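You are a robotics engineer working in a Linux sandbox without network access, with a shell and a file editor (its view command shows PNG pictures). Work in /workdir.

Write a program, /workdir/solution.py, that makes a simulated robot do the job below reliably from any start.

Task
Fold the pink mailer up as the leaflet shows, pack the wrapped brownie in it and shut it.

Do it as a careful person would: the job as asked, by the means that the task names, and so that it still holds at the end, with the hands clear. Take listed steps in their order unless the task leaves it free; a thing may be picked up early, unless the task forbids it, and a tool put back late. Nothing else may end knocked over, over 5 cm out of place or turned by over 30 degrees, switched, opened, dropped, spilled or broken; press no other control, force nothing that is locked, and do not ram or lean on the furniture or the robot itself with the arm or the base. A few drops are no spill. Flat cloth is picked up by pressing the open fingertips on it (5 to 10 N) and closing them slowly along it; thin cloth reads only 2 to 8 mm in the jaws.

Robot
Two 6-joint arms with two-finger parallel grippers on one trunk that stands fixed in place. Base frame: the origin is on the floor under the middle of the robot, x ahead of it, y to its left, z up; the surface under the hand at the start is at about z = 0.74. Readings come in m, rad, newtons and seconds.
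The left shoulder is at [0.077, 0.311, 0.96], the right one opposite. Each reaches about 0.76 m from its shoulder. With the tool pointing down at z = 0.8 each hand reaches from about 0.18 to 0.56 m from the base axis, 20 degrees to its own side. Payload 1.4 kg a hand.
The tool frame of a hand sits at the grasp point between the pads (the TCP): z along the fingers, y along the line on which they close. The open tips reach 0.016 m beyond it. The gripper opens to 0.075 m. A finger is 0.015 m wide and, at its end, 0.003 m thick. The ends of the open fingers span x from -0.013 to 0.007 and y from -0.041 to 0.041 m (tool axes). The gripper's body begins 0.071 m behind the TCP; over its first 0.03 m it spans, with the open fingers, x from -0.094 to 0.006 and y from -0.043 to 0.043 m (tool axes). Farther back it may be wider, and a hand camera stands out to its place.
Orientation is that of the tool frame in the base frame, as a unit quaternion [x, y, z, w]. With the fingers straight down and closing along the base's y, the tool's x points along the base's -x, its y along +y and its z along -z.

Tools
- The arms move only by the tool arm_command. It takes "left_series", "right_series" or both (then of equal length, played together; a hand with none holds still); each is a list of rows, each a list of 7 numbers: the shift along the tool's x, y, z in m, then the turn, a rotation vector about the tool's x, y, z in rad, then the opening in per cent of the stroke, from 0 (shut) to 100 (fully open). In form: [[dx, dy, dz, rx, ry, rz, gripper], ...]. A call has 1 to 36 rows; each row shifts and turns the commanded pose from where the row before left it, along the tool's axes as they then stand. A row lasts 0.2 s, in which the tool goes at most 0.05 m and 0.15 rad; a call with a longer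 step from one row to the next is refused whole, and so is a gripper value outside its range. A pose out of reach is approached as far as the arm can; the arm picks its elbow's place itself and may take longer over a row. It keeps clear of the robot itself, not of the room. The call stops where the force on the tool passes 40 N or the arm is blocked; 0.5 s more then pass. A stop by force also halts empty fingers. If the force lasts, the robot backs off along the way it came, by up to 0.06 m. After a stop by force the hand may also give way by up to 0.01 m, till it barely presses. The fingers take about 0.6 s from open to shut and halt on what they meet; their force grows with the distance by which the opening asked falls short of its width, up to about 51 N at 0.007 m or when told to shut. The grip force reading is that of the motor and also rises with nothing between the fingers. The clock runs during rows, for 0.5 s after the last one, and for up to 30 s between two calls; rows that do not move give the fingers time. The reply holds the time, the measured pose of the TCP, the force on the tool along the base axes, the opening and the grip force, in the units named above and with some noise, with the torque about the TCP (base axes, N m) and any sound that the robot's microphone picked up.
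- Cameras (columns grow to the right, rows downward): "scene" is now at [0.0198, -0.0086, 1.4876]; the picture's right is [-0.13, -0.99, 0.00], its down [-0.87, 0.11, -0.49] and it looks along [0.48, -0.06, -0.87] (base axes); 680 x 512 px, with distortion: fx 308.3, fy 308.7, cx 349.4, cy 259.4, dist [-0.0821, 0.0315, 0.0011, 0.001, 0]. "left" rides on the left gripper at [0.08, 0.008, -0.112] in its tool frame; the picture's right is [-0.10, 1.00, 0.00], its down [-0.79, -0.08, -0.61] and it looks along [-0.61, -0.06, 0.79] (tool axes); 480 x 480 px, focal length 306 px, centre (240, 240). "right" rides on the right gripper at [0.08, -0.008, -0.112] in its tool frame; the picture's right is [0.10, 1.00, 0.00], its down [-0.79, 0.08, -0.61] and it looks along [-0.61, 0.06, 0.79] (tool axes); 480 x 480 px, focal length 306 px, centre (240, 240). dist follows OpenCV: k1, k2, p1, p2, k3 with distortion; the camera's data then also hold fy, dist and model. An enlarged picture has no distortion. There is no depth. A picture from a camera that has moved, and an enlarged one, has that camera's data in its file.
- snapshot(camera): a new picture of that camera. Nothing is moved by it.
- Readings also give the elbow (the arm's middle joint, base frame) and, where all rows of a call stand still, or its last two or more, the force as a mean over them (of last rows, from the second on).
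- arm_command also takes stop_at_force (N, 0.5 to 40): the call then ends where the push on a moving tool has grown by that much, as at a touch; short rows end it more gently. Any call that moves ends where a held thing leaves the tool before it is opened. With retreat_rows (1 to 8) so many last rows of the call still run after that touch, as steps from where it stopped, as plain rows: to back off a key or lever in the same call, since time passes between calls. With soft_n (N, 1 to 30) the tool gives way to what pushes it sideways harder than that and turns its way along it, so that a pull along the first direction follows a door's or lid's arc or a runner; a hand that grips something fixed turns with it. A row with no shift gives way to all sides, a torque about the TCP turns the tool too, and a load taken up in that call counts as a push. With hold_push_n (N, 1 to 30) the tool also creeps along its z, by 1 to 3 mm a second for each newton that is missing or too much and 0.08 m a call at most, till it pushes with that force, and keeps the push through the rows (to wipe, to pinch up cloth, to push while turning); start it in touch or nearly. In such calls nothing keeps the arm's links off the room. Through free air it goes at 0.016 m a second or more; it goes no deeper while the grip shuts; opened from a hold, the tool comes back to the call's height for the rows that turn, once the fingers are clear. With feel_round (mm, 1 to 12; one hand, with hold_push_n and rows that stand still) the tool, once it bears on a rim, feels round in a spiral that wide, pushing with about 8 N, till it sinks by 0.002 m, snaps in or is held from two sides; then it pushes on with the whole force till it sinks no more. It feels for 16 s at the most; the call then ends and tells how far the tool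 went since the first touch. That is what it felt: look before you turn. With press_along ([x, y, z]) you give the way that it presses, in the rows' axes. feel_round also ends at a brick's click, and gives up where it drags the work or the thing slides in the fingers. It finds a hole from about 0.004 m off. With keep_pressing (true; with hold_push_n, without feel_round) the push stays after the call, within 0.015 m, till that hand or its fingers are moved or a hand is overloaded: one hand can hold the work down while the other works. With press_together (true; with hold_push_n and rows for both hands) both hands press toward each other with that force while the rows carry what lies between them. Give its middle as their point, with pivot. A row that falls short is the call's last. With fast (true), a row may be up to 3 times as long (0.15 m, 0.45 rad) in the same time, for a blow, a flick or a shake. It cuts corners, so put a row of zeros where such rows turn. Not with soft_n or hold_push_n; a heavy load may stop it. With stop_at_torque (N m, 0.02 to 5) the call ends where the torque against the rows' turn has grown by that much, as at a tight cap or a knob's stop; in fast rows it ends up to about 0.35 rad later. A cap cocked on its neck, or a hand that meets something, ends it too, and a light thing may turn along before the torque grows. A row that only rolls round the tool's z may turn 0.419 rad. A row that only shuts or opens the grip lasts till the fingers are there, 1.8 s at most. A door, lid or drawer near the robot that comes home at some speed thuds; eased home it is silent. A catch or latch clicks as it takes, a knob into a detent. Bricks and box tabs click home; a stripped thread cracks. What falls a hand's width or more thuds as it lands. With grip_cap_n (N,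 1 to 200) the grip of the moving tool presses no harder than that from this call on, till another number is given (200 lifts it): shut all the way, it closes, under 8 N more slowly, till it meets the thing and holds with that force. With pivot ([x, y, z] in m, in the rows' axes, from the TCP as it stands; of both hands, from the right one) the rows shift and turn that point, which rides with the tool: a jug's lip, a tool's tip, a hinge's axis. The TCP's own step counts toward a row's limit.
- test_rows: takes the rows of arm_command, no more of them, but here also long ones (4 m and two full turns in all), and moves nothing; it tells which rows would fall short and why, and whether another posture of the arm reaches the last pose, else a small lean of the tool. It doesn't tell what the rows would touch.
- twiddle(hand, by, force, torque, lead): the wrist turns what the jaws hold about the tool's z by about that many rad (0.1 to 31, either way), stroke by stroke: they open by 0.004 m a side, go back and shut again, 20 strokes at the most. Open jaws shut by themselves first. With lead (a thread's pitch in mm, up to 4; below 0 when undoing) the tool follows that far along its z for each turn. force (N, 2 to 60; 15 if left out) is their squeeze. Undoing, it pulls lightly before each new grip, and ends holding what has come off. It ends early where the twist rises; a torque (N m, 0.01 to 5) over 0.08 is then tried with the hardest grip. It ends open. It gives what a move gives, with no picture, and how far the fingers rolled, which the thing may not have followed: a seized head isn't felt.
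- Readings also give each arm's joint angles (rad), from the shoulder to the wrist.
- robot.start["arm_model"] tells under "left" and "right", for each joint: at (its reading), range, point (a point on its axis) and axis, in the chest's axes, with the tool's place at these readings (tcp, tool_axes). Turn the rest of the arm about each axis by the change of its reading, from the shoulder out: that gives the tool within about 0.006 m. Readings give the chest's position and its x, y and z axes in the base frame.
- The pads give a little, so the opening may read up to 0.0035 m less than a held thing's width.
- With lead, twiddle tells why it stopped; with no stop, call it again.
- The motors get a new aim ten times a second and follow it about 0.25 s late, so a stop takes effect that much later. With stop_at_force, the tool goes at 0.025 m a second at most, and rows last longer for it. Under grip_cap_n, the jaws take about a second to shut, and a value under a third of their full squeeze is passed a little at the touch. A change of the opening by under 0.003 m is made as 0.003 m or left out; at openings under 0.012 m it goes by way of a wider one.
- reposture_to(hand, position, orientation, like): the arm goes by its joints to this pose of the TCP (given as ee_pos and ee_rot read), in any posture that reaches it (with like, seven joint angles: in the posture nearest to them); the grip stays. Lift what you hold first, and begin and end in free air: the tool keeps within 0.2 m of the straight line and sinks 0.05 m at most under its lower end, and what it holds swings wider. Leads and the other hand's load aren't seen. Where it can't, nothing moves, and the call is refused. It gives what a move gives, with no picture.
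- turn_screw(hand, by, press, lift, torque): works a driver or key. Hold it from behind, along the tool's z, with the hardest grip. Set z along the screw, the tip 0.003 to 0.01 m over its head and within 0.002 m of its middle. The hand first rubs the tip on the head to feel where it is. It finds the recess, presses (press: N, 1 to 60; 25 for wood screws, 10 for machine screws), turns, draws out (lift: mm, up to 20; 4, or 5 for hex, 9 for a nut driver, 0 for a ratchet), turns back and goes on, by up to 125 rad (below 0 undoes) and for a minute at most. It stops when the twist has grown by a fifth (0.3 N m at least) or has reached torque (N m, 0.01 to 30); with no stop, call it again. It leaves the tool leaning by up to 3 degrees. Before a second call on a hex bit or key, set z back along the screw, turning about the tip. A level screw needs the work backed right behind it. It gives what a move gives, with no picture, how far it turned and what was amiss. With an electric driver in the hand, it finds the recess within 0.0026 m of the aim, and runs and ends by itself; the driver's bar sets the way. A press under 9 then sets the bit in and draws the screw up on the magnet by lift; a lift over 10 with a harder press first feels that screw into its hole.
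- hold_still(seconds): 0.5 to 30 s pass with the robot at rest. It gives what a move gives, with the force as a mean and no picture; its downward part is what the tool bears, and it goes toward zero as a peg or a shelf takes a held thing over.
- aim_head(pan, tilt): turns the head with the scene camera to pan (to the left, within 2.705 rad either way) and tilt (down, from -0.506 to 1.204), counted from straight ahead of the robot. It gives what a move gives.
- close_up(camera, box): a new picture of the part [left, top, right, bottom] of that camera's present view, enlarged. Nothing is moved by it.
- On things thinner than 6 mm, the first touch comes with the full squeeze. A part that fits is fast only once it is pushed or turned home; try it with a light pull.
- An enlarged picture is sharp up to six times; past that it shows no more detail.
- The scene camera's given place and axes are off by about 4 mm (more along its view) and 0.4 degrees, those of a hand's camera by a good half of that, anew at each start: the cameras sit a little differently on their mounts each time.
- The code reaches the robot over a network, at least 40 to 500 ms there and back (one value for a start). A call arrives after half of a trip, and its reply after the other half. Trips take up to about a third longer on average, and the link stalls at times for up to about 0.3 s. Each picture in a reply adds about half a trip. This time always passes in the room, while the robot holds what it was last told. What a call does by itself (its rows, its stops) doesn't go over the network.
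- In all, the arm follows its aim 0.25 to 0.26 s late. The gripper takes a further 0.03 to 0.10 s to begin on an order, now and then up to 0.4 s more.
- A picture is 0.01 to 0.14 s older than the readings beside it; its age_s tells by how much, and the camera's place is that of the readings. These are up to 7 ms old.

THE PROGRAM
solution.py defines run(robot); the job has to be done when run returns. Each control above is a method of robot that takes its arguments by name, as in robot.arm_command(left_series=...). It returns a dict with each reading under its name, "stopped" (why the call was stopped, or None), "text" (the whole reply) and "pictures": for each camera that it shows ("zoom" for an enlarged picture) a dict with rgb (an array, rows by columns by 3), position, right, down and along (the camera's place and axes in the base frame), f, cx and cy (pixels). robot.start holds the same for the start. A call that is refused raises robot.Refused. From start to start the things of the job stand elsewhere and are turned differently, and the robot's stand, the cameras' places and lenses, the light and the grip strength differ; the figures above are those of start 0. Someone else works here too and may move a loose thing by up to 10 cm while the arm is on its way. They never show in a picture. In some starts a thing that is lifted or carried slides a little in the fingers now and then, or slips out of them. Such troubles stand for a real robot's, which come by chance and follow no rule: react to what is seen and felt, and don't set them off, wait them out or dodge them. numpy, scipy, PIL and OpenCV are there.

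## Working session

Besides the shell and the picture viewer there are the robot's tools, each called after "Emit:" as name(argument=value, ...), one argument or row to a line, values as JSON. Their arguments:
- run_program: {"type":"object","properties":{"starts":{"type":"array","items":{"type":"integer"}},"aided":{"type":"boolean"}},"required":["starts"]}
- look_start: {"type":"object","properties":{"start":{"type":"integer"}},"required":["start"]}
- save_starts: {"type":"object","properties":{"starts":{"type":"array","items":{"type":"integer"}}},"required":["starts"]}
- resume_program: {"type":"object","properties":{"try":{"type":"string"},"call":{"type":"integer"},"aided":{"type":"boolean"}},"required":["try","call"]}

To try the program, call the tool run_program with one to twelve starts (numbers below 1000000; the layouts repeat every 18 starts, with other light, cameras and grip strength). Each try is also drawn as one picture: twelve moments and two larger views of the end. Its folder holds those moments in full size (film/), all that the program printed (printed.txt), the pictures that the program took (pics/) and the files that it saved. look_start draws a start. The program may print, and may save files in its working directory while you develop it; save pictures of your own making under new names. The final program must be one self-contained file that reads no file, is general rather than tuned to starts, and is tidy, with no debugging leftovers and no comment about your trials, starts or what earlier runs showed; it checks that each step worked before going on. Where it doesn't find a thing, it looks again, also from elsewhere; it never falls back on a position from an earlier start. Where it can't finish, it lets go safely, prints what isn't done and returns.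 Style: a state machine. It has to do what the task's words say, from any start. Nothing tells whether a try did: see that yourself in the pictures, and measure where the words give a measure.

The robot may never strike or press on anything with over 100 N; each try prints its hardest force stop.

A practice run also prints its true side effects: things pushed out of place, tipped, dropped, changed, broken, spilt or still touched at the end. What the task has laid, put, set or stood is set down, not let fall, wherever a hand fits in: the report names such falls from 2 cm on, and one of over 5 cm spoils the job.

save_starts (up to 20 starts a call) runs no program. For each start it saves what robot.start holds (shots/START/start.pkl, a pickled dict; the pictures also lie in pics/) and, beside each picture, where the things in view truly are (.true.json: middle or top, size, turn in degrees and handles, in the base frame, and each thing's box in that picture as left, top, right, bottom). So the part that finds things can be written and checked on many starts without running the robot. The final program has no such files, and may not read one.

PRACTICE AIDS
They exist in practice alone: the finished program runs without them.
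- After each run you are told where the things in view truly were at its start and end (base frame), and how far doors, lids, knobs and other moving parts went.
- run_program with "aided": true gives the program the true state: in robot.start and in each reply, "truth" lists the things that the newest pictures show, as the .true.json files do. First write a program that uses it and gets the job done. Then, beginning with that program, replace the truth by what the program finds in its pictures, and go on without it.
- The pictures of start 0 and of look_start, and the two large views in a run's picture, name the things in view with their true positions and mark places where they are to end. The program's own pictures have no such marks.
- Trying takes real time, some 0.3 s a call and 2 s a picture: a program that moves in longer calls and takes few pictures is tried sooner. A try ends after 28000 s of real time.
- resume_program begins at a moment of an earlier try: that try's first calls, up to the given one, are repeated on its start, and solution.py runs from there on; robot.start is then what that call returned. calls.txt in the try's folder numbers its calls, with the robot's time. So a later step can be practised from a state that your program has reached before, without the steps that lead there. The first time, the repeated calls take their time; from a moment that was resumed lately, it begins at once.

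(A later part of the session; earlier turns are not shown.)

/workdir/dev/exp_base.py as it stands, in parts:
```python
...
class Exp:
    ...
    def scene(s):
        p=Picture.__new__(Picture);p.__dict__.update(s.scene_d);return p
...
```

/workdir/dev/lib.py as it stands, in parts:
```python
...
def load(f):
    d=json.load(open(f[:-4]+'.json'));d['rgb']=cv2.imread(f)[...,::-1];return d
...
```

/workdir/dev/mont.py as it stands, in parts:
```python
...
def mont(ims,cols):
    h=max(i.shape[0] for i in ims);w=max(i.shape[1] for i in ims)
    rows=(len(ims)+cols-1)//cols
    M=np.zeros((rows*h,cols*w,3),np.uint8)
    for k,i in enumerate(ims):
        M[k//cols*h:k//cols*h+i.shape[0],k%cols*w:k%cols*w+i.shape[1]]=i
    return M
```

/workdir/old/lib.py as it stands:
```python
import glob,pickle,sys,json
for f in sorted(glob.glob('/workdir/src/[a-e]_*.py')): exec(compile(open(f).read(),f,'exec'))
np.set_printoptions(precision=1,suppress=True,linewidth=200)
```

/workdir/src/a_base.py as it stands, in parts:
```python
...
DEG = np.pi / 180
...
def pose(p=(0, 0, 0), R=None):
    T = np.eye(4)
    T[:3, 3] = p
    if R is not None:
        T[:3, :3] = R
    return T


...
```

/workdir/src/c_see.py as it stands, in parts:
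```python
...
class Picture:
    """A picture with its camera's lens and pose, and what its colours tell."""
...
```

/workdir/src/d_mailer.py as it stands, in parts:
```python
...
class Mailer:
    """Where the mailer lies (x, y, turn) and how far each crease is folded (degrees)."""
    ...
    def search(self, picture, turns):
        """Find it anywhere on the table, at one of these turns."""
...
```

```bash
cd /workdir && cat dev/e_front.py dev/e.py dev/hook.py dev/mk.sh dev/lib.py dev/t.py dev/show.py dev/film.py; echo ------; tail -45 runs/024_start5/solution.py
```

```text
def run(robot):
    s,tag=restore(robot,Exp)
    L,R=s.left,s.right;H=s.hands;a=L;s.sync()
    s.lift(L,(0,0,15));s.press(L,(15,-18),(45,0,90),22,up=15);a=R;s.sync();o=(65,0,0)
    H.move({a:[Step(s.at(a,(155,-95,30),o,75),.02)]});H.place({a:[Step(s.at(a,(146,-95,4),o,75),.01)]})
    H.move({a:[Step(s.at(a,(92,-106,3),o,75),.006,push=s.vec(a,(-1,0,0)))]});s.sayf('under',a)
    H.move({a:[Step(s.at(a,(72,-106,3),o,75),.004,push=s.vec(a,(-4,0,0)))]});s.sayf('under',a)
    def st(t,F=1):
        an={'front':t};p=on('front',(70,-106,-2),an);p[2]=max(p[2],3)
        return Step(s.at(a,p,(I(t,[0,15,60],[65,68,62]),0,I(t,[15,60],[0,-20])),75),.008,push=s.vec(a,way('front',(0,0,6.5*F*min(1,t/10)),an)))
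    for T in (np.linspace(0,30,7),np.linspace(30,62,6)):
        H.move({a:[st(t) for t in T[1:]]});s.sayf('sweep',a,box=True)
    s.shot('front')
    if s.A('front')<40:return
    H.move({a:[st(t,max(0,t-30)/32) for t in np.linspace(62,20,5)[1:]]});H.move({a:[Step(shifted(a.goal,s.vec(a,(80,0,20))*MM),.02)]});s.say('out',box=True);s.sync()
    o=(38,0,90)
    def pr(t):
        p=on('front',(40,-114.5,0),{'front':t});p[2]=max(p[2]-26,7);g=np.clip(-p[1]-45,0,75) if t<90 else 7;p[1]-=2*(t==90)
        return Step(s.at(a,p,o,-g),.008,g/.75,push=s.vec(a,(0,I(t,[15,30,70,90],[0,4,3,0]),0)))
    k=pr(15);k.pose=shifted(k.pose,s.vec(a,(0,-7,0))*MM)
    H.move({a:[Step(shifted(k.pose,s.vec(a,(60,0,70))*MM),.025,100)]});H.glide({a:[k]})
    H.move({a:[pr(t) for t in np.linspace(15,60,7)]});s.sayf('raise',a,1,box=True)
    H.move({a:[pr(t) for t in (70,80,90)]+[Step(rows=2)]});s.say('raise',a,box=True)
    H.move({a:[Step(grip=0,rows=3),Step(push=-6*Z,rows=2)]});s.say('pinch',R,box=True);s.lift(L,(60,0,80));s.say('free',R,box=True);s.shot('pinch');s.sync();save(s,'pinchR')
def run(robot):
    s,tag=restore(robot,Exp)
    L,R=s.left,s.right;H=s.hands;s.sync()
    swing(s,R)

# ---- dev hooks
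import pickle,glob,os,time
np.set_printoptions(precision=1,suppress=True,linewidth=220)
SHORT={'pink mailer':'box','wrapped brownie':'brownie'}
class Spy:
    def __init__(s,robot): s.r=robot;s.said={};s.start=robot.start;s.Refused=robot.Refused;s.n=0;s.truth={};s.t=robot.start.get('t',0);s.eat(robot.start)
    def eat(s,r):
        for t in r.get('truth',[]):
            n=t['name'];n=SHORT.get(n,n.replace('pink mailer ','').replace(' wall','').replace('lid wing','wing').replace(' flap',''));s.truth[n]=dict(t,n=s.n)
        s.t=r.get('t',s.t)
    def __getattr__(s,k):
        f=getattr(s.r,k)
        def g(**kw):
            s.n+=1;r=f(**kw);s.eat(r)
            snd=[l for l in r['text'].split('\n') if l.split(':')[0] not in KNOWN and not l.startswith(('left_','right_','right joints','left joints'))] if k=='arm_command' else []
            if snd:print('   >>',s.n,snd)
            return r
        return g
    def box(s):
        T=s.truth;b=T['box'];y=b['yaw']*DEG
        if 'front' in T and 'back' in T and T['front']['n']==s.n==T['back']['n']: pass
        return pose([b['centre'][0],b['centre'][1],TABLE_Z],rot(Z*y))
    def ang(s):
        ab=lambda n:''.join(w[0] for w in n.split()).upper() if ' ' in n else n
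        b=s.truth.get('box',{})
        return 'box %s %s %s | '%(b.get('centre'),b.get('yaw'),b.get('tilt'))+' '.join('%s=%.1f%s'%(ab(n),s.truth[n]['now'],'' if s.truth[n]['n']==s.n else '?') for n in NAMES if n in s.truth and 'now' in s.truth[n] and abs(s.truth[n]['now']-s.said.get(n,0))>=1.5 and not s.said.update({n:s.truth[n]['now']}))
KNOWN={'t','chest position','chest axes','head pan, tilt'}
def flat(o):
    if isinstance(o,(Spy,)):return None
    return o
def save(job,name):
    spy=job.robot;job.robot=job.hands.robot=None
    def enc(o):
        return o
    import __main__
    d=dict(n=spy.n,t=spy.t,truth=spy.truth,job={k:v for k,v in job.__dict__.items() if k not in('hands','robot','left','right') and not isinstance(v,(Picture,Arm)) and not callable(v)},
           arms=[{k:v for k,v in a.__dict__.items() if k!='chain'} for a in job.hands.both],chains=[a.chain.__dict__ for a in job.hands.both],q=job.hands.reply['right_joint angles']+job.hands.reply['left_joint angles'])
    job.robot=job.hands.robot=spy
    pickle.dump(d,open('/workdir/state/%s_%d_%.1f_%d.pkl'%(name,spy.n,spy.t,time.time()*1000%1e9),'wb'));print('== ckpt',name,'call',spy.n,'t',spy.t)
def restore(robot,cls):
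    st=robot.start;best=None
    for f in sorted(glob.glob('/workdir/state/*.pkl'),key=os.path.getmtime):
        if abs(float(f.split('_')[-2])-st['t'])>8:continue
        d=pickle.load(open(f,'rb'));e=np.abs(np.array(d['q'])-(st['right_joint angles']+st['left_joint angles'])).max()+.01*abs(d['t']-st['t'])
        if best is None or e<=best[0]:best=(e,f,d)
    e,f,d=best;print('restored',f,'%.4f'%e)
    job=cls.__new__(cls);job.__dict__.update(d['job']);spy=Spy(robot);spy.n=d['n'];spy.truth={**d['truth']};spy.eat(st)
    H=Hands.__new__(Hands);arms=[]
    for a,c in zip(d['arms'],d['chains']):
        A=Arm.__new__(Arm);A.__dict__.update(a);A.chain=Chain.__new__(Chain);A.chain.__dict__.update(c);arms.append(A)
    H.left,H.right=arms;H.both=tuple(arms);H.robot=spy;H.take(st);job.hands=H;job.robot=spy;job.left,job.right=arms
    return job,os.path.basename(f).rsplit('_',3)[0]
#!/bin/bash
cd /workdir; cat src/[a-e]_*.py dev/hook.py dev/exp_base.py $1 > solution.py; python3 -m py_compile solution.py
import pickle,glob,json,time
for f in sorted(glob.glob('/workdir/src/[a-e]_*.py')):exec(open(f).read())
np.set_printoptions(precision=1,suppress=True,linewidth=220)
def load(f):
    d=json.load(open(f[:-4]+'.json'));d['rgb']=cv2.imread(f)[...,::-1];return d
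def overlay(p,m):
    im=p.rgb[...,::-1].copy();im[p.free==0]//=2;im[p.free==0,0]+=60
    for o in outlines(m.frame,m.angles):cv2.polylines(im,[np.int32(p.project(o)*16)],True,(0,255,0),1,cv2.LINE_AA,4)
    return im
exec(open('/workdir/dev/lib.py').read())
import json,glob
def shades(rgb):
    im=np.log(cv2.GaussianBlur(rgb.astype(np.float32),(0,0),1.0)+12)
    return np.dstack([im.mean(2),im[...,0]-im[...,1],im[...,2]-im[...,1]])
np.set_printoptions(precision=2,suppress=True,linewidth=200)
for k in range(0,18,2):
    st=pickle.load(open('/workdir/shots/%d/start.pkl'%k,'rb'));p=Picture(st['pictures']['scene']);S=shades(p.rgb)
    T=json.load(open(glob.glob('/workdir/shots/%d/pics/*scene*.true.json'%k)[0]));T=T if isinstance(T,list) else T['things'];d={t['name']:t for t in T}
    B=on_table([*d['pink mailer']['centre'][:2],d['pink mailer']['yaw']*DEG]);at=lambda P:np.median(S[tuple(np.int32(p.project(P).round()).T[::-1])],0)
    b=d['wrapped brownie'];W=on_table([*b['centre'][:2],b['yaw']*DEG])
    print(k,'card',at(apply(B,RIM-RIM_NORMAL*.012)),'table',at(apply(B,RIM+RIM_NORMAL*.025)),'brown',at(apply(W,[[x,y,.028] for x in(-.04,.04) for y in(-.01,.01)])),'label',at(apply(W,[[x,y,.028] for x in(-.01,.01) for y in(-.02,.02)])))
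print(b)
ims=[]
for f in('052_start5/s022','048_start5/s015','034_start5/s008'):
    f=sorted(glob.glob('/workdir/runs/'+f.split('/')[0]+'/pics/*zoom.png'))[0 if f[:3]!='048' else 1];im=cv2.imread(f);S=shades(im[...,::-1]);print(im.shape)
    v=lambda a,lo,hi:cv2.applyColorMap(np.uint8(np.clip((a-lo)/(hi-lo),0,1)*255),cv2.COLORMAP_JET)
    ims.append(np.hstack([cv2.resize(x,(440,330)) for x in(im,v(S[...,1],-.1,.7),v(S[...,2],-.3,.3))]))
cv2.imwrite('/workdir/view/a.png',np.vstack(ims))
import sys,glob,os;sys.path.insert(0,'/workdir/dev')
from mont import *
d=sys.argv[1] if len(sys.argv)>1 and sys.argv[1]!='-' else sorted(glob.glob('/workdir/runs/*'))[-1]
f=sorted(glob.glob(d+'/s[0-9]*.png'))
if len(sys.argv)>2:f=eval('f[%s]'%sys.argv[2])
if f:
    c=2 if len(f)<=4 else 3 if len(f)<=9 else 4;w=min(600,1440//c)
    cv2.imwrite('/workdir/view/a.png',mont([cv2.resize(i,(w,w*3//4),interpolation=cv2.INTER_AREA) for i in map(cv2.imread,f)],c))
print(d,len(f))
if len(sys.argv)<=2:print(open(d+'/printed.txt').read()[:-1900])
import sys,glob;sys.path.insert(0,'/workdir/dev')
from mont import *
d=sys.argv[1] if len(sys.argv)>1 and sys.argv[1]!='-' else sorted(glob.glob('/workdir/runs/*'))[-1]
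f=sorted(glob.glob(d+'/film/*'));seen={}
for x in f:seen[x.split('_')[-1]]=x
f=list(seen.values())
if len(sys.argv)>2:f=eval('f[%s]'%sys.argv[2])
ims=[]
for x in f:
    i=cv2.imread(x)[20:290,130:490];i=cv2.resize(i,(480,360));cv2.putText(i,x.split('_')[-1][:-4],(5,20),0,.6,(0,255,0),2);ims.append(i)
cv2.imwrite('/workdir/view/a.png',mont(ims,3))
------
    def sayf(s,tag,a,which=None,box=False):
        k=-a.side if which is None else which
        p=apply(inv(s.box)@a.tip,[0,k*a.gap/2,0])*1000;m=s.box[:3,:3].T@(a.tip[:3,3]-a.goal[:3,3])*1000
        print(tag,s.robot.n,p,'miss',m,'g%.1f'%(a.gap*1000),s.robot.ang().split('|')[1] if not box else s.robot.ang())
    def at(s,a,p,o,gap=0,x=0):
        """pose with the outer finger's end at box point p (given for the right side)"""
        return s.box@pose(np.array([p[0]*a.side,p[1],p[2]])*MM,rot(Z*np.pi/2)@lean(*o,a.side))@pose([-x*MM,a.side*gap*MM/2,0])
    def vec(s,a,f): return s.box[:3,:3]@(np.array(f,float)*[a.side,1,1])
    def press(s,a,p,o,F=15,g=0,up=80):
        H=s.hands;p=np.array([*p,3.]);H.move({a:[Step(s.at(a,p+Z*up,o),.03,g)]});H.glide({a:[Step(s.at(a,p+Z*8,o),.015)]});H.move({a:[Step(s.at(a,p,o),.004),Step(push=-F*Z,rows=2)]})
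    def lift(s,a,d=(0,0,80)):
        s.hands.move({a:[Step(rows=1),Step(shifted(a.goal,s.vec(a,d)*MM),.02)]})
    def sync(s):
        b=s.robot.truth['box'];T=pose([b['centre'][0],b['centre'][1],TABLE_Z],rot(Z*b['yaw']*DEG))
        if not hasattr(s,'off'):s.off=s.box@inv(pose([.341,.004,TABLE_Z],rot(Z*-85*DEG)))
        s.box=s.off@T
    def A(s,n): return s.robot.truth[n]['now']
def on(name,p,angles): return apply(fold(angles)[name],np.array(p)*MM)*1000
def way(name,d,angles): return fold(angles)[name][:3,:3]@np.array(d,float)
def run(robot):
    s,tag=restore(robot,Exp)
    L,R=s.left,s.right;H=s.hands;a=L;s.sync();I=np.interp
    s.lift(R,(0,0,40));s.press(R,(45,-30),(35,25,90),22,up=40)
    o=(57,0,0)
    H.move({a:[Step(s.at(a,(145,175,30),o),.02,0)]});H.place({a:[Step(s.at(a,(138,175,5),o),.01)]})
    H.move({a:[Step(s.at(a,(108,175,5),o),.004,push=s.vec(a,(-1,0,0)))]})
    def st(t,F=1):
        an={'back':t,'lid':5*F*I(t,[0,10,100,125],[0,1,1,0])};p=(I(t,[0,10,30,60,120],[108,95,80,70,50]),I(t,[0,90,130],[175,150,104]),-4)
        p=on('lid',p,an);p[2]=max(p[2],5)
        return Step(s.at(a,p,(I(t,[0,15,50,110],[57,72,72,50]),I(t,[90,120],[0,-5]),0)),.012,push=s.vec(a,way('lid',(0,0,F*I(t,[100,130,140,160],[1.3,3.3,4,27])),an)))
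    H.move({a:[st(t) for t in np.linspace(0,100,26)[1:]]+[st(t,max(0,t-52)/48) for t in np.linspace(100,42,10)[1:]]});s.say('p1',a,box=True)
    s.lift(R,(0,0,30));s.press(R,(145,5),(50,5,0),22,up=30);s.sync()
    H.move({a:[st(t,np.clip((t-50)/40,0,1)) for t in np.linspace(42,140,18)[1:]]})
    for t in(147,153,160):H.move({a:[st(t),st(t)]});s.say('p2',a)
    H.move({a:[st(t,np.clip((t-75)/40,0,1)) for t in np.linspace(160,62,18)[1:]]})
    H.move({a:[Step(shifted(a.goal,s.vec(a,(110,0,0))*MM),.02)]});s.lift(R,(20,0,60));s.say('end',box=True);s.sync();save(s,'back')
    H.move({a:[Step(s.at(a,(200,0,140),(45,0,30)),.03)]})
    s.press(L,(55,-10),(45,0,90),22);a=R;o=(25,10,90)
    H.move({a:[Step(s.at(a,(45,-120,60),o,-75),.03,100)]});H.place({a:[Step(s.at(a,(45,-119,8),o,-75),.012)]})
    H.move({a:[Step(s.at(a,(45,-118,2.5),o,-75),.003,push=-2*Z),Step(s.at(a,(45,-114.5,2.5),o,-75),.003,push=s.vec(a,(0,8,-2)),rows=2)]});s.sayf('in',a,1,box=True)
    def sc(t,F=1):
        an={'front':t};return Step(s.at(a,on('front',(45,-114.5,1),an),o,-75),.01,push=s.vec(a,F*way('front',(0,I(t,[0,30,60],[8,6,2]),3*min(1,t/10)),an)))
    for T in ((4,8,12,16),(20,24,28),(34,40,48)):
        H.move({a:[sc(t) for t in T]});s.sayf('up',a,1,box=True)
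    s.shot('front');s.lift(a,(0,-15,40));s.say('end',box=True);save(s,'f1')
```

```bash
cd /workdir && cat dev/chk.py dev/dry.py; echo -----; sed -n '/def hand_mask/,$p' old/d_mailer.py; cat old/c_see.py
```

```text
exec(open('/workdir/dev/lib.py').read())
from scipy.spatial import ConvexHull,cKDTree
from scipy.ndimage import distance_transform_edt as edt
DOWN=facing(-Z,-X)
def lean(out=0,fwd=0,spin=0,side=1): return rot(X*side*out*DEG)@rot(-Y*fwd*DEG)@rot(Z*side*spin*DEG)@DOWN
st=pickle.load(open('/workdir/shots/5/start.pkl','rb'))
ARM={1:Arm('right',st),-1:Arm('left',st)}
def surf(V,h):
    V=np.array(V,float);out=[]
    for s in ConvexHull(V).simplices:
        a,b,c=V[s];n=int(max(np.linalg.norm(b-a),np.linalg.norm(c-a),np.linalg.norm(c-b))/h)+1
        out+=[a+(b-a)*i/n+(c-a)*j/n for i in range(n+1) for j in range(n+1-i)]
    out=np.array(out);_,k=np.unique(np.round(out/h*1.3),axis=0,return_index=True);return np.r_[V,out[k]]
def bx(x,y,z): return list(itertools.product(x,y,z))
FP=[[(5.5,0,0),(-7,0,0),(5.5,2.7,0),(-7,2.7,0),(5.5,0,-15),(-19,0,-15),(5.5,5.5,-15),(-19,3,-15),(-5,5.5,-15)],
    [(5.5,0,-15),(-19,0,-15),(5.5,5.5,-15),(-19,3,-15),(-5,5.5,-15),(5.5,0,-40),(-42,0,-40),(5.5,14,-40),(-42,5,-40),(-15,14,-40)],
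    [(5.5,0,-40),(-42,0,-40),(5.5,14,-40),(-42,5,-40),(-15,14,-40),(5.5,0,-72),(-95,0,-66),(-95,0,-72),(5.5,27,-72),(-95,27,-72)],bx((-95,5.5),(0,27),(-72,-87))]
cyl=[(-44+30*np.cos(a),30*np.sin(a),z) for a in np.arange(12)*np.pi/6 for z in(-100,-195)]
BP=[bx((-94,6),(-46,46),(-87,-102)),cyl,bx((-100,-70),(-20,20),(-100,-130)),bx((-15,75),(-6,6),(-135,-146)),bx((72,102),(-20,20),(-122,-158))]
FIN=np.concatenate([surf(p,h) for p,h in zip(FP,(2.5,4,7,9))]);BODY=np.concatenate([surf(p,10) for p in BP])
def cloud(gap): 
    f=FIN+[0,gap/2,0];return np.r_[f,f*[1,-1,1],BODY]
SDF={}
for n,(_,_,_,o) in PANELS.items():
    m=np.zeros((900,900),np.uint8);cv2.fillPoly(m,[np.int32((np.array(o)+450)*16)],1,shift=4);SDF[n]=edt(1-m).astype(np.float32)
def dist(P,angles,names=NAMES):
    M=fold(angles);out={}
    for n in names:
        q=apply(inv(M[n]),P*MM)*1000;ij=np.clip(np.round(q[:,:2]+450).astype(int),0,899)
        out[n]=np.hypot(SDF[n][ij[:,1],ij[:,0]],q[:,2]-1.5)-1.5
    return out
BOX=on_table([.36,0,-np.pi/2])
def setbox(x,y=0,yaw=-90):
    global BOX;BOX=on_table([x,y,yaw*DEG])
def tipT(p,o,side,at=(0,0,0)):
    """pose in box frame; p=(u,v,w) given for right hand; at = point of hand (mm, tip frame, y mirrored)"""
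    return pose(np.array([p[0]*side,p[1],p[2]])*MM,rot(Z*np.pi/2)@lean(*o,side))@pose(-np.array(at)*[1,side,1]*MM)
QL={}
def ik(side,T):
    a=ARM[side];q=a.solve(BOX@T,QL.get(side))
    if q is None:q=a.solve(BOX@T)
    if q is not None:QL[side]=q
    return q
def links(side,q):
    _,ax,pt=ARM[side].chain.forward(q);B=inv(BOX);pt=apply(B,pt)*1000;ax=ax@BOX[:3,:3];c=[]
    for t in np.linspace(0,1,8):c.append([*(pt[2]+(pt[3]-pt[2])*t),35])
    for t in np.linspace(0,1,8):c.append([*(pt[1]+(pt[2]-pt[1])*t),40])
    for t in(0,18,34):c.append([*(pt[4]-side*ax[4]*t),33])
    c.append([*((pt[3]+pt[4])/2),35]);return np.array(c)
def check(side,T,gap,angles,skip=10,other=None):
    C=cloud(gap);P=apply(T,C*MM)*1000;far=C[:,2]<-skip;q=ik(side,T)
    d=dist(P,angles);res=sorted((v[far].min(),n,-C[far][v[far].argmin(),2]) for n,v in d.items())
    s=' '.join('%s:%.0f@%.0f'%(n.replace('right ','R').replace('left ','L'),v,z) for v,n,z in res[:3] if v<12)+' tab%.0f'%P[far,2].min()
    if q is None:return 'NOIK '+s
    ch=ARM[side].chain;m=np.minimum(q-ch.low,ch.high-q);s='J%d:%.2f '%(m.argmin()+1,m.min())+s
    Lk=links(side,q);lk=min((v-Lk[:,3]).min() for v in dist(Lk[:,:3],angles).values())
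    if lk<15:s+=' link%.0f'%lk
    W=apply(BOX,P*MM);pl=np.hypot(np.maximum(W[:,0]-.15,0),np.maximum(np.maximum(W[:,2]-.9,.80-W[:,2]),0)).min()*1000
    if pl<40:s+=' plate%.0f'%pl
    if other is not None:
        T2,g2=other;q2=ik(-side,T2);A=np.r_[np.c_[P[::3],np.zeros(len(P[::3]))],Lk];P2=apply(T2,cloud(g2)[::3]*MM)*1000;B=np.c_[P2,np.zeros(len(P2))]
        if q2 is not None:B=np.r_[B,links(-side,q2)]
        s+=' hand%.0f'%(np.linalg.norm(A[:,None,:3]-B[None,:,:3],axis=2)-A[:,None,3]-B[None,:,3]).min()
    return s
def on(name,p,angles,side=1):
    """box point (mm, as for right side) of blank point p on the panel"""
    return apply(fold(angles)[name],np.array(p)*MM)*1000
def draw(items,angles,views=((20,35),(90,5),(0,5)),sc=1.0,W=420,Hh=360):
    ims=[];M=fold(angles)
    for az,el in views:
        R=rot(X*(90-el)*DEG).T@rot(-Z*az*DEG);im=np.full((Hh,W,3),255,np.uint8);polys=[]
        for n,(_,_,_,o) in PANELS.items():polys.append((apply(M[n],np.c_[o,np.full(len(o),1.5)]*MM)*1000,(190,170,240)))
        for T,g in items:
            for V in [np.array(p)+[0,g/2,0] for p in FP]+[(np.array(p)+[0,g/2,0])*[1,-1,1] for p in FP]+BP:
                V=apply(T,np.array(V,float)*MM)*1000;c=V@R.T;polys.append((V[ConvexHull(c[:,:2]).vertices],(150,150,150)))
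        for V,col in sorted(polys,key=lambda p:(p[0]@R.T)[:,2].mean()):
            c=np.int32((V@R.T)[:,:2]*[sc,-sc]+[W/2,Hh*.72]);o=im.copy();cv2.fillPoly(o,[c],col);im=cv2.addWeighted(im,.4,o,.6,0);cv2.polylines(im,[c],True,(0,0,0),1)
        ims.append(im)
    return np.hstack(ims)
if __name__=='__main__':
    setbox(.36)
    for (o,sp),(o2,sp2),d in[((0,0),(0,0),143),((15,0),(15,0),63),((30,0),(0,0),63),((45,0),(0,0),20),((0,90),(0,90),228),((30,90),(30,90),62),((30,0),(30,90),-8)]:
        print(check(1,tipT((d-30,0,44),(o2,0,sp2),1),0,{},other=(tipT((30,0,44),(o,0,sp),-1),0)))
    for o,x in[((0,0,45),.214),((0,0,90),.228),((30,15,90),.243),((30,30,90),.253),((50,30,90),.262),((30,0,0),.264),((30,0,0),.171)]:
        print(o,check(1,tipT((50,x*1000-360,1),o,1),0,{}))
"""offline dry run of solution.py from a checkpoint: IK, joint margins, plate, hand-hand clearance"""
import sys,glob,pickle,os,traceback
exec(open('/workdir/dev/chk.py').read().split("if __name__")[0])
G={'__name__':'sol'};exec(open('/workdir/solution.py').read(),G)
f=sorted(glob.glob('/workdir/state/%s*.pkl'%sys.argv[1]),key=os.path.getmtime)[-1];d=pickle.load(open(f,'rb'))
def restore(robot,cls):
    job=cls.__new__(cls);job.__dict__.update(d['job']);spy=G['Spy'].__new__(G['Spy']);spy.__dict__.update(r=None,said={},n=d['n'],truth=d['truth'],t=0)
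    H=G['Hands'].__new__(G['Hands']);arms=[]
    for a,c in zip(d['arms'],d['chains']):
        A=G['Arm'].__new__(G['Arm']);A.__dict__.update(a);A.chain=G['Chain'].__new__(G['Chain']);A.chain.__dict__.update(c);arms.append(A)
    H.left,H.right=arms;H.both=tuple(arms);H.robot=spy;job.hands=H;job.robot=spy;job.left,job.right=arms;J[0]=job;H.reply={'text':'','right_finger_force':0,'left_finger_force':0};return job,'x'
def body(a,q,g):
    P=apply(a.tip_at(q,0),cloud(g*.75)[::3]*MM)*1000;_,ax,pt=a.chain.forward(q);pt=pt*1000;c=[]
    for t in np.linspace(0,1,8):c.append([*(pt[2]+(pt[3]-pt[2])*t),35])
    for t in(0,18,34):c.append([*(pt[4]-a.side*ax[4]*t),33])
    c.append([*((pt[3]+pt[4])/2),35]);return np.r_[np.c_[P,np.zeros(len(P))],c]
N=[0];J=[None];G['tips']={}
def move(H,paths,**k):
    N[0]+=1;tr={}
    for a,steps in paths.items():
        q=a.q;ma=a.motor_aim;tp=G['tips'][a]=[];a.motor_aim=lambda q,w,f:(tp.append(a.tip_at(q,w)),ma(q,w,f))[1];rows=a.plan(steps);del a.motor_aim;L=[]
        for T,g in rows:
            for _ in range(4):q=q+np.linalg.lstsq(a.chain.jacobian(q),gap6(a.chain.forward(q)[0],T),rcond=None)[0]
            L.append((q,g))
        L=[(a.solve(T,q) if a.solve(T,q) is not None else q,g) for T,(q,g) in zip(tp,L)]
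        tr[a]=L;a.q=a.planned;a.gap=a.grip*.00075
    n=max(map(len,tr.values()));hh=pl=tb=999;jm=(9,0)
    for k in list(range(0,n,2))+[n-1]:
        S=[tr[a][min(k,len(tr[a])-1)] if a in tr else (a.q,a.grip) for a in H.both];A,B=[body(a,*x) for a,x in zip(H.both,S)]
        hh=min(hh,(np.linalg.norm(A[:,None,:3]-B[None,:,:3],axis=2)-A[:,None,3]-B[None,:,3]).min())
        for W in(A,B):pl=min(pl,np.hypot(np.maximum(W[:,0]-150,0),np.maximum(np.maximum(W[:,2]-900,800-W[:,2]),0))[W[:,3]==0].min())
        for a,(q,g) in zip(H.both,S):
            m=np.minimum(q-a.chain.low,a.chain.high-q);jm=min(jm,(m.min(),a.name[0]+str(m.argmin()+1)))
    cd=(99,)
    if 'expect' in J[0].__dict__:
        Bi=inv(J[0].box)
        for a in tr:
            for k,(q,g) in enumerate(tr[a]):
                C=cloud(g*.75)[::2];C=C[C[:,2]<-22];T=Bi@G['tips'][a][k]
                for nm,v in dist(apply(T,C*MM)*1000,J[0].expect).items():cd=min(cd,(round(v.min()),nm,a.name[0],k,len(tr[a]),tuple(C[v.argmin()].round().astype(int).tolist())))
                Lk=body(a,q,g)[-12:];Lk[:,:3]=apply(T@inv(a.chain.forward(q)[0]@pose(TIP)),Lk[:,:3]*MM)*1000
                for nm,v in dist(Lk[:,:3],J[0].expect).items():cd=min(cd,(round((v-Lk[:,3]).min()-5),nm,a.name[0],k,len(tr[a]),('link',)))
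    w=(str(cd) if cd[0]<2 else '')+('hand%.0f '%hh if hh<28 else '')+('plate%.0f '%pl if pl<20 else '')+('J%s:%.2f'%jm[::-1] if jm[0]<.1 else '')
    if w:print('move',N[0],'line',[x.lineno for x in traceback.extract_stack()[-4:-1]],w)
G['restore']=restore;G['save']=lambda *a:None;G['Hands'].move=move;G['Hands'].place=G['Hands'].glide;G['Hands'].anchor=lambda *a:None;G['Arm'].learn=lambda s:None
for k in('shot','say','sayf','sync'):setattr(G['Exp'],k,lambda *a,**k:None)
G['print']=print if len(sys.argv)>2 else lambda *a,**k:None
G['run'](None);print('dry ok',N[0],'moves')
-----
def hand_mask():
    """Pixels of a hand camera that its own open gripper leaves free."""
    mask = np.ones((480, 480), np.uint8)
    gripper = [(0, 290), (145, 175), (175, 175), (170, 325), (298, 335), (298, 175), (335, 175), (480, 300), (480, 480), (0, 480)]
    cv2.fillPoly(mask, [np.array(gripper)], 0)
    return mask


def fit_rim(picture, place, x, spread, free=None, reach=(30, 30, 20, 14, 8, 5, 3, 3, 3)):
    """Fit x so that the flat blank's rim falls on the picture's edges; place(x) is the camera in the blank's frame.

    Returns x and the count of rim points that were met, and of those in view.
    """
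    pink, level = pinkness(picture.rgb), tints(picture.rgb)[2]
    free = np.ones(pink.shape, np.uint8) if free is None else free
    x, index = np.array(x, float), np.arange(len(RIM))
    for far in reach:
        camera = place(x)
        at = picture.project(RIM, camera)
        along = picture.project(RIM + 1e-4 * np.cross(Z, RIM_NORMAL), camera) - at
        out = np.c_[along[:, 1], -along[:, 0]] / (np.linalg.norm(along, axis=1)[:, None] + 1e-12)
        out *= np.sign(((picture.project(RIM + 1e-4 * RIM_NORMAL, camera) - at) * out).sum(1))[:, None]
        t = np.arange(-far - 2, far + 2.1, 0.5)
        line = (at[:, None] + t[:, None] * out[:, None]).astype(np.float32)
        profile = cv2.remap(pink if far > 5 else level, line, None, cv2.INTER_LINEAR)
        if far <= 5:
            profile *= 2 / (profile.max(1, keepdims=True) + 1)
        drop = profile[:, :-2] - profile[:, 2:]
        k = np.clip((drop * np.exp(-0.5 * (t[1:-1] / far) ** 2)).argmax(1), 1, drop.shape[1] - 2)
        a, b, c = (drop[index, k + j] for j in (-1, 0, 1))
        offset = t[k + 1] + 0.5 * np.clip(0.5 * (a - c) / np.minimum(a - 2 * b + c, -1e-6), -1, 1)
        in_view = cv2.remap(free, line, None, cv2.INTER_NEAREST).min(1) > 0
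        seen = in_view & (b > 0.08)
        J = np.stack([((picture.project(RIM, place(x + e)) - at) * out).sum(1) / 1e-5 for e in 1e-5 * np.eye(len(x))], 1)
        step = np.zeros(len(x))
        for n in range(8):
            w = seen / (1 + ((offset - J @ step) * (2 + n) / far) ** 2) ** 2
            step = np.linalg.solve((J.T * w) @ J + far * np.diag(np.asarray(spread) ** -2.0), (J.T * w) @ offset)
        x += step
    return x, int((seen & (np.abs(offset - J @ step) < 1.2)).sum()), int(in_view.sum())


def on_table(x):
    return pose([x[0], x[1], TABLE_Z], rot(Z * x[2]))


def table_grid(scale):
    """Points of the table's plane as a picture seen from above: columns along x, rows along -y."""
    gx, gy = np.meshgrid(np.arange(-0.1, 1.0, scale), np.arange(0.8, -0.7, -scale))
    return np.stack([gx, gy, np.full(gx.shape, TABLE_Z)], -1)


def find_blank(picture):
    """Rough x, y and turn of the flat blank in a scene picture, and how well it matches (0 to 1)."""
    scale, size = 0.005, 121
    grid = table_grid(scale)
    pink = cv2.remap(pinkness(picture.rgb), picture.project(grid).astype(np.float32), None, cv2.INTER_LINEAR)
    best = (0, 0, 0, 0)
    for turn in np.arange(-180, 180, 3) * DEG:
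        inside = draw_blank(scale, size, turn)
        around = cv2.dilate(inside, np.ones((9, 9), np.uint8)) - inside
        score = cv2.matchTemplate(pink, (inside / inside.sum() - around / around.sum()).astype(np.float32), cv2.TM_CCORR)
        _, value, _, (col, row) = cv2.minMaxLoc(score)
        best = max(best, (value, *grid[row + size // 2, col + size // 2, :2], turn))
    return np.array(best[1:]), best[0]


def finger_end(picture, near):
    """Pixel of the end of the dark finger that points up near the given pixel, or None."""
    x0, y0 = int(near[0]) - 22, int(near[1]) - 28
    level = picture.rgb[y0:y0 + 64, x0:x0 + 44].max(2).astype(np.float32)
    dark = np.percentile(level[-12:], 10)
    count, labels, stats, _ = cv2.connectedComponentsWithStats((level < dark + 30).astype(np.uint8))
    k = 1 + np.argmax(stats[1:, 4] * (stats[1:, 1] + stats[1:, 3] == len(level)))
    top = stats[k, 1]
    col = int(np.nonzero(labels[top] == k)[0].mean())
    if not (5 <= top < 56 and 8 <= col <= 35):
        return None
    patch = level[top - 4:top + 5, col - 7:col + 8]
    behind = np.median(patch[:2])
    if patch[:2].std() > 8 or behind < dark + 70:
        return None
    cover = np.clip((behind - patch) / (behind - dark), 0, 1)
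    cover[cover < 0.12] = 0
    middle = (cover[4:7] * np.arange(15)).sum() / cover[4:7].sum()
    return np.array([x0 + col - 7 + middle, y0 + top + 4.5 - cover[:, 5:10].sum(0).max()])


# ---------------------------------------------------------------- pictures

class Picture:
    """A picture with its camera's lens and pose."""

    def __init__(self, data, camera=None):
        self.rgb = np.ascontiguousarray(data["rgb"])
        axes = Rotation.from_matrix(np.c_[data["right"], data["down"], data["along"]]).as_matrix()
        self.pose = pose(data["position"], axes) if camera is None else camera
        self.f = np.array([data["f"], data.get("fy", data["f"])])
        self.centre = np.array([data["cx"], data["cy"]]) - 0.5
        self.dist = np.array(data["dist"]) if "dist" in data else None

    def project(self, points, camera=None):
        T = self.pose if camera is None else camera
        d = (points - T[:3, 3]) @ T[:3, :3]
        xy = d[..., :2] / np.maximum(d[..., 2:], 1e-3)
        if self.dist is not None:
            k1, k2, p1, p2, k3 = self.dist
            x, y = xy[..., 0], xy[..., 1]
            r = np.minimum(x * x + y * y, 3)
            g = 1 + r * (k1 + r * (k2 + r * k3))
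            xy = np.stack([x * g + 2 * p1 * x * y + p2 * (r + 2 * x * x),
                           y * g + p1 * (r + 2 * y * y) + 2 * p2 * x * y], -1)
        return xy * self.f + self.centre
```

```bash
cd /workdir && cat > /tmp/m.py <<'E'
import sys,glob;sys.path.insert(0,'/workdir/dev')
from mont import *
ims=[]
for k in range(18):
    f=glob.glob('/workdir/shots/%d/pics/*scene.png'%k)[0]
    i=cv2.imread(f)[40:400,100:580];i=cv2.resize(i,(320,240),interpolation=cv2.INTER_AREA);cv2.putText(i,str(k),(5,20),0,.7,(0,255,0),2);ims.append(i)
cv2.imwrite('/workdir/view/a.png',mont(ims,5))
E
python3 /tmp/m.py; cat dev/mont.py; ls runs/052_start5 runs/052_start5/pics; python3 -c "
import json,glob
T=json.load(open(glob.glob('/workdir/shots/5/pics/*scene*.true.json')[0]))
T=T if isinstance(T,list) else T['things']
for t in T[:20]:print({k:v for k,v in t.items()})
"
```

```text
import cv2,numpy as np,sys
def mont(ims,cols):
    h=max(i.shape[0] for i in ims);w=max(i.shape[1] for i in ims)
    rows=(len(ims)+cols-1)//cols
    M=np.zeros((rows*h,cols*w,3),np.uint8)
    for k,i in enumerate(ims):
        M[k//cols*h:k//cols*h+i.shape[0],k%cols*w:k%cols*w+i.shape[1]]=i
    return M
runs/052_start5:
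calls.txt
film
film.png
pics
printed.txt
s017.png
s018.png
s019.png
s020.png
solution.py

runs/052_start5/pics:
371_zoom.json
371_zoom.png
386_zoom.json
386_zoom.png
389_zoom.json
389_zoom.png
391_zoom.json
391_zoom.png
394_zoom.json
394_zoom.png
{'name': 'pink mailer', 'centre': [0.341, 0.004, 0.741], 'size': [0.176, 0.113, 0.003], 'yaw': -85.0, 'tilt': 0, 'foot_top_z': [0.74, 0.743], 'box': [257, 253, 338, 319]}
{'name': 'wrapped brownie', 'centre': [0.446, -0.252, 0.754], 'size': [0.105, 0.052, 0.028], 'yaw': -179.0, 'tilt': 0, 'foot_top_z': [0.74, 0.768], 'box': [361, 202, 392, 241]}
{'name': 'pink mailer inside', 'top': [0.345, 0.005, 0.743], 'size': [0.132, 0.086], 'yaw': -85.0}
{'name': 'pink mailer left outer wall', 'centre': [0.33, 0.121, 0.741], 'moves': 'turns', 'axis': [1.0, 0.09, 0.0], 'pivot': [0.333, 0.092, 0.741], 'now': -0.0, 'shut_open': [90.0, 0.0], 'box': [235, 279, 271, 329]}
{'name': 'pink mailer left wall top', 'centre': [0.327, 0.153, 0.741], 'moves': 'turns', 'axis': [1.0, 0.09, 0.0], 'pivot': [0.327, 0.15, 0.741], 'now': 0.0, 'shut_open': [90.0, 0.0], 'box': [233, 289, 248, 328]}
{'name': 'pink mailer left front ear', 'centre': [0.247, 0.106, 0.741], 'handles': [[0.249, 0.126, 0.741]], 'moves': 'turns', 'axis': [1.0, 0.09, 0.0], 'pivot': [0.247, 0.081, 0.741], 'now': -0.0, 'shut_open': [90.0, 0.0], 'box': [252, 319, 280, 343]}
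{'name': 'pink mailer left inner wall', 'centre': [0.324, 0.185, 0.741], 'handles': [[0.322, 0.206, 0.741]], 'moves': 'turns', 'axis': [1.0, 0.09, 0.0], 'pivot': [0.327, 0.157, 0.741], 'now': 0.0, 'shut_open': [90.0, 0.0], 'box': [212, 290, 245, 337]}
{'name': 'pink mailer left back ear', 'centre': [0.415, 0.121, 0.741], 'handles': [[0.409, 0.14, 0.741]], 'moves': 'turns', 'axis': [1.0, 0.09, 0.0], 'pivot': [0.419, 0.097, 0.741], 'now': 0.0, 'shut_open': [90.0, 0.0], 'box': [235, 261, 258, 285]}
{'name': 'pink mailer front wall', 'centre': [0.256, -0.003, 0.741], 'moves': 'turns', 'axis': [-0.09, 1.0, 0.0], 'pivot': [0.284, -0.001, 0.741], 'now': 0.0, 'shut_open': [90.0, 0.0], 'box': [272, 290, 347, 340]}
{'name': 'pink mailer back wall', 'centre': [0.426, 0.012, 0.741], 'moves': 'turns', 'axis': [0.09, -1.0, 0.0], 'pivot': [0.397, 0.009, 0.741], 'now': -0.0, 'shut_open': [90.0, 0.0], 'box': [252, 237, 320, 279]}
{'name': 'pink mailer left lid wing', 'centre': [0.501, 0.117, 0.741], 'handles': [[0.511, 0.138, 0.741]], 'moves': 'turns', 'axis': [1.0, 0.09, 0.0], 'pivot': [0.501, 0.096, 0.741], 'now': 0.0, 'shut_open': [90.0, 0.0], 'box': [232, 229, 255, 259]}
{'name': 'pink mailer lid', 'centre': [0.509, 0.02, 0.741], 'moves': 'turns', 'axis': [0.09, -1.0, 0.0], 'pivot': [0.455, 0.015, 0.741], 'now': -0.0, 'shut_open': [90.0, 0.0], 'box': [243, 208, 309, 257]}
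{'name': 'pink mailer right outer wall', 'centre': [0.351, -0.113, 0.741], 'moves': 'turns', 'axis': [-1.0, -0.09, 0.0], 'pivot': [0.349, -0.084, 0.741], 'now': -0.0, 'shut_open': [90.0, 0.0], 'box': [321, 245, 360, 290]}
{'name': 'pink mailer right front ear', 'centre': [0.267, -0.113, 0.741], 'handles': [[0.272, -0.132, 0.741]], 'moves': 'turns', 'axis': [-1.0, -0.09, 0.0], 'pivot': [0.262, -0.088, 0.741], 'now': -0.0, 'shut_open': [90.0, 0.0], 'box': [337, 284, 363, 310]}
{'name': 'pink mailer right back ear', 'centre': [0.434, -0.098, 0.741], 'handles': [[0.432, -0.117, 0.741]], 'moves': 'turns', 'axis': [-1.0, -0.09, 0.0], 'pivot': [0.434, -0.073, 0.741], 'now': 0.0, 'shut_open': [90.0, 0.0], 'box': [313, 234, 337, 253]}
{'name': 'pink mailer right wall top', 'centre': [0.354, -0.145, 0.741], 'moves': 'turns', 'axis': [-1.0, -0.09, 0.0], 'pivot': [0.354, -0.141, 0.741], 'now': 0.0, 'shut_open': [90.0, 0.0], 'box': [341, 245, 361, 281]}
```

View /workdir/view/a.png

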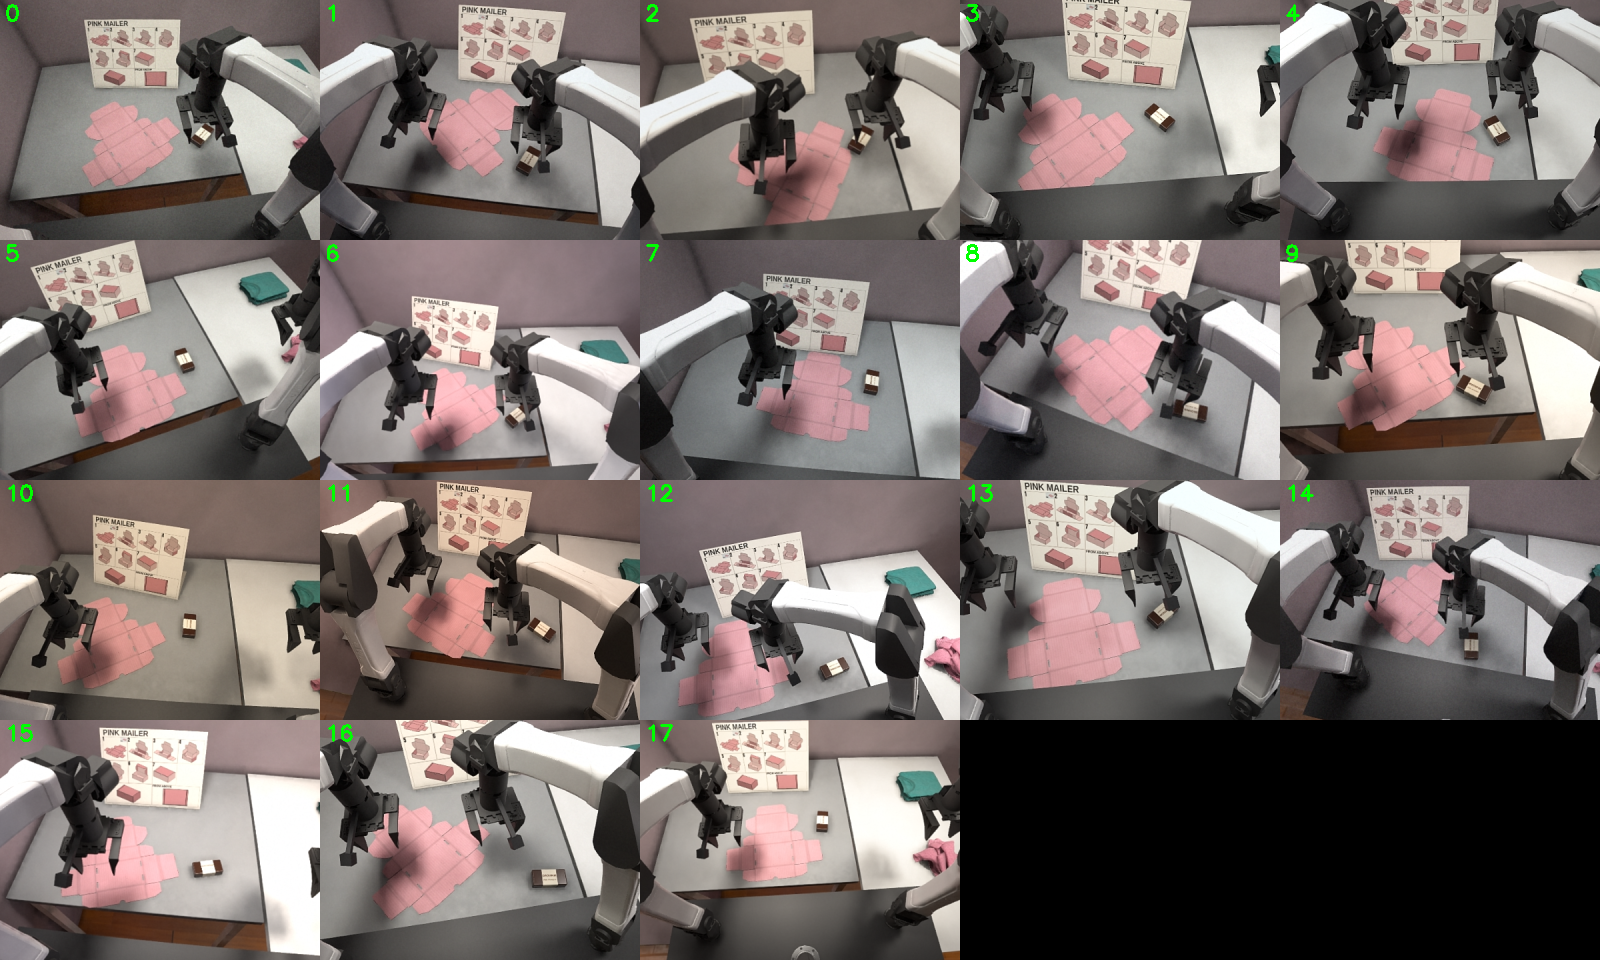

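```bash
cd /workdir && cat > dev/t.py <<'E'
exec(open('/workdir/dev/lib.py').read())
for k in range(18):
    st=pickle.load(open('/workdir/shots/%d/start.pkl'%k,'rb'));t0=time.time();p=Picture(st['pictures']['scene'])
    T=json.load(open(glob.glob('/workdir/shots/%d/pics/*scene*.true.json'%k)[0]));T=T if isinstance(T,list) else T['things'];d={t['name']:t for t in T}
    m=Mailer([.4,0,0]);m.search(p,np.arange(-180,180,4)*DEG);b=d['pink mailer']
    print(k,(m.x[:2]-b['centre'][:2])*1000,round(m.x[2]/DEG-b['yaw']),'%.1fs'%(time.time()-t0),b['centre'][:2],b['yaw'],d.get('wrapped brownie',{}).get('centre'),d.get('wrapped brownie',{}).get('yaw'),p.pose[:3,3]*1000,round(p.f[0]))
E
python3 dev/t.py; ls runs/*/pics/*zoom.png | awk -F/ '{print $2"/"$4}' | tr '\n' ' ' | sed 's/_start5//g;s/_zoom.png//g'; ls runs/007_start5/pics
```

```text
0 [-2.  3.] 1 0.9s [0.442, 0.072] -61.0 [0.462, -0.224, 0.754] -48.0 [  19.8   -8.6 1487.6] 308
1 [8. 6.] 1 0.6s [0.492, 0.169] -133.0 [0.389, -0.106, 0.754] 154.0 [  20.5    8.1 1488.2] 342
2 [-1. -6.] 2 0.7s [0.346, -0.044] -30.0 [0.451, -0.24, 0.754] 140.0 [  20.6   -6.6 1488.2] 366
3 [ 3. -1.] 0 0.7s [0.302, 0.141] -56.0 [0.418, -0.154, 0.754] -139.0 [  12.3   -4.3 1480.7] 348
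4 [-1. -8.] 0 0.7s [0.286, 0.053] -108.0 [0.37, -0.178, 0.754] 26.0 [  11.9   -0.6 1480.1] 336
5 [-1. -4.] 1 0.7s [0.341, 0.004] -85.0 [0.446, -0.252, 0.754] -179.0 [  13.6  -21.3 1484.7] 316
6 [4. 1.] -2 0.7s [0.421, 0.089] -58.0 [0.394, -0.152, 0.754] 127.0 [  27.5   -3.  1495.5] 296
7 [4. 1.] 1 0.8s [0.411, 0.009] -97.0 [0.539, -0.218, 0.754] -10.0 [  24.5    5.8 1492.2] 332
8 [4. 4.] 0 1.0s [0.346, 0.251] -116.0 [0.334, -0.067, 0.754] 96.0 [  12.3   23.  1484.1] 364
9 [-10.   4.] -2 0.8s [0.4, 0.116] -62.0 [0.362, -0.11, 0.754] -123.0 [  16.5   -3.4 1484. ] 385
10 [-4. -7.] 1 0.8s [0.364, 0.242] -61.0 [0.493, -0.058, 0.754] 177.0 [  23.1    4.2 1490.6] 315
11 [10.  1.] 2 0.8s [0.365, 0.229] -114.0 [0.378, -0.164, 0.754] 58.0 [  16.2    8.7 1484.3] 297
12 [-4.  1.] 1 0.7s [0.334, 0.189] -89.0 [0.285, -0.19, 0.754] 100.0 [  23.3  -16.9 1491.8] 309
13 [8. 5.] 2 0.6s [0.307, 0.13] -82.0 [0.398, -0.175, 0.754] 126.0 [  16.    -6.5 1483.9] 370
14 [ 1. -3.] 1 0.8s [0.389, 0.278] -121.0 [0.266, -0.038, 0.754] 8.0 [  13.6   11.3 1481. ] 302
15 [ 0. -3.] -2 0.8s [0.415, 0.213] -74.0 [0.461, -0.103, 0.754] -77.0 [  21.9    6.  1489.4] 350
16 [0. 2.] -2 0.8s [0.38, 0.103] -54.0 [0.266, -0.247, 0.754] -98.0 [  13.5  -10.  1482.2] 376
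17 [0. 7.] -2 0.8s [0.375, 0.113] -86.0 [0.528, -0.116, 0.754] 172.0 [  11.5   -3.5 1480. ] 277
002_start0/001 002_start0/002 002_start0/003 002_start0/004 002_start0/005 004/117 004/121 004/125 004/129 004/131 007/081 007/085 007/087 007/090 007/092 007/096 011/084 011/096 012/082 012/093 013/082 015/107 016/066 016/068 016/070 016/073 017/085 021/118 021/125 021/128 021/132 022/122 022/129 022/131 022/136 023/124 023/144 024/143 025/143 028/152 028/166 032/166 032/175 033/166 033/177 034/178 034/183 034/191 034/208 034/216 034/219 035/221 035/225 035/229 035/231 036/222 037/222 038/222 038/228 038/232 038/234 038/236 038/238 038/240 039/222 039/230 039/236 039/239 039/241 039/244 039/246 039/248 040/222 040/230 040/238 040/242 040/244 040/246 040/248 040/250 041/248 041/250 042/250 043/251 043/255 043/268 044/269 045/270 046/314 046/325 046/332 046/334 047/336 047/341 047/349 047/354 047/356 047/358 047/361 048/328 048/330 048/341 048/348 048/363 051/328 051/340 051/347 051/361 051/369 051/374 052/371 052/386 052/389 052/391 052/394 000_left.json
000_left.png
000_right.json
000_right.png
000_scene.json
000_scene.png
002_scene.json
002_scene.png
004_right.json
004_right.png
007_right.json
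007_right.png
010_right.json
010_right.png
012_right.json
012_right.png
015_right.json
015_right.png
018_right.json
018_right.png
021_right.json
021_right.png
024_right.json
024_right.png
027_right.json
027_right.png
030_right.json
030_right.png
034_left.json
034_left.png
037_left.json
037_left.png
040_left.json
040_left.png
042_left.json
042_left.png
045_left.json
045_left.png
048_left.json
048_left.png
051_left.json
051_left.png
054_left.json
054_left.png
056_left.json
056_left.png
059_left.json
059_left.png
081_zoom.json
081_zoom.png
085_zoom.json
085_zoom.png
087_zoom.json
087_zoom.png
090_zoom.json
090_zoom.png
092_zoom.json
092_zoom.png
096_zoom.json
096_zoom.png
```

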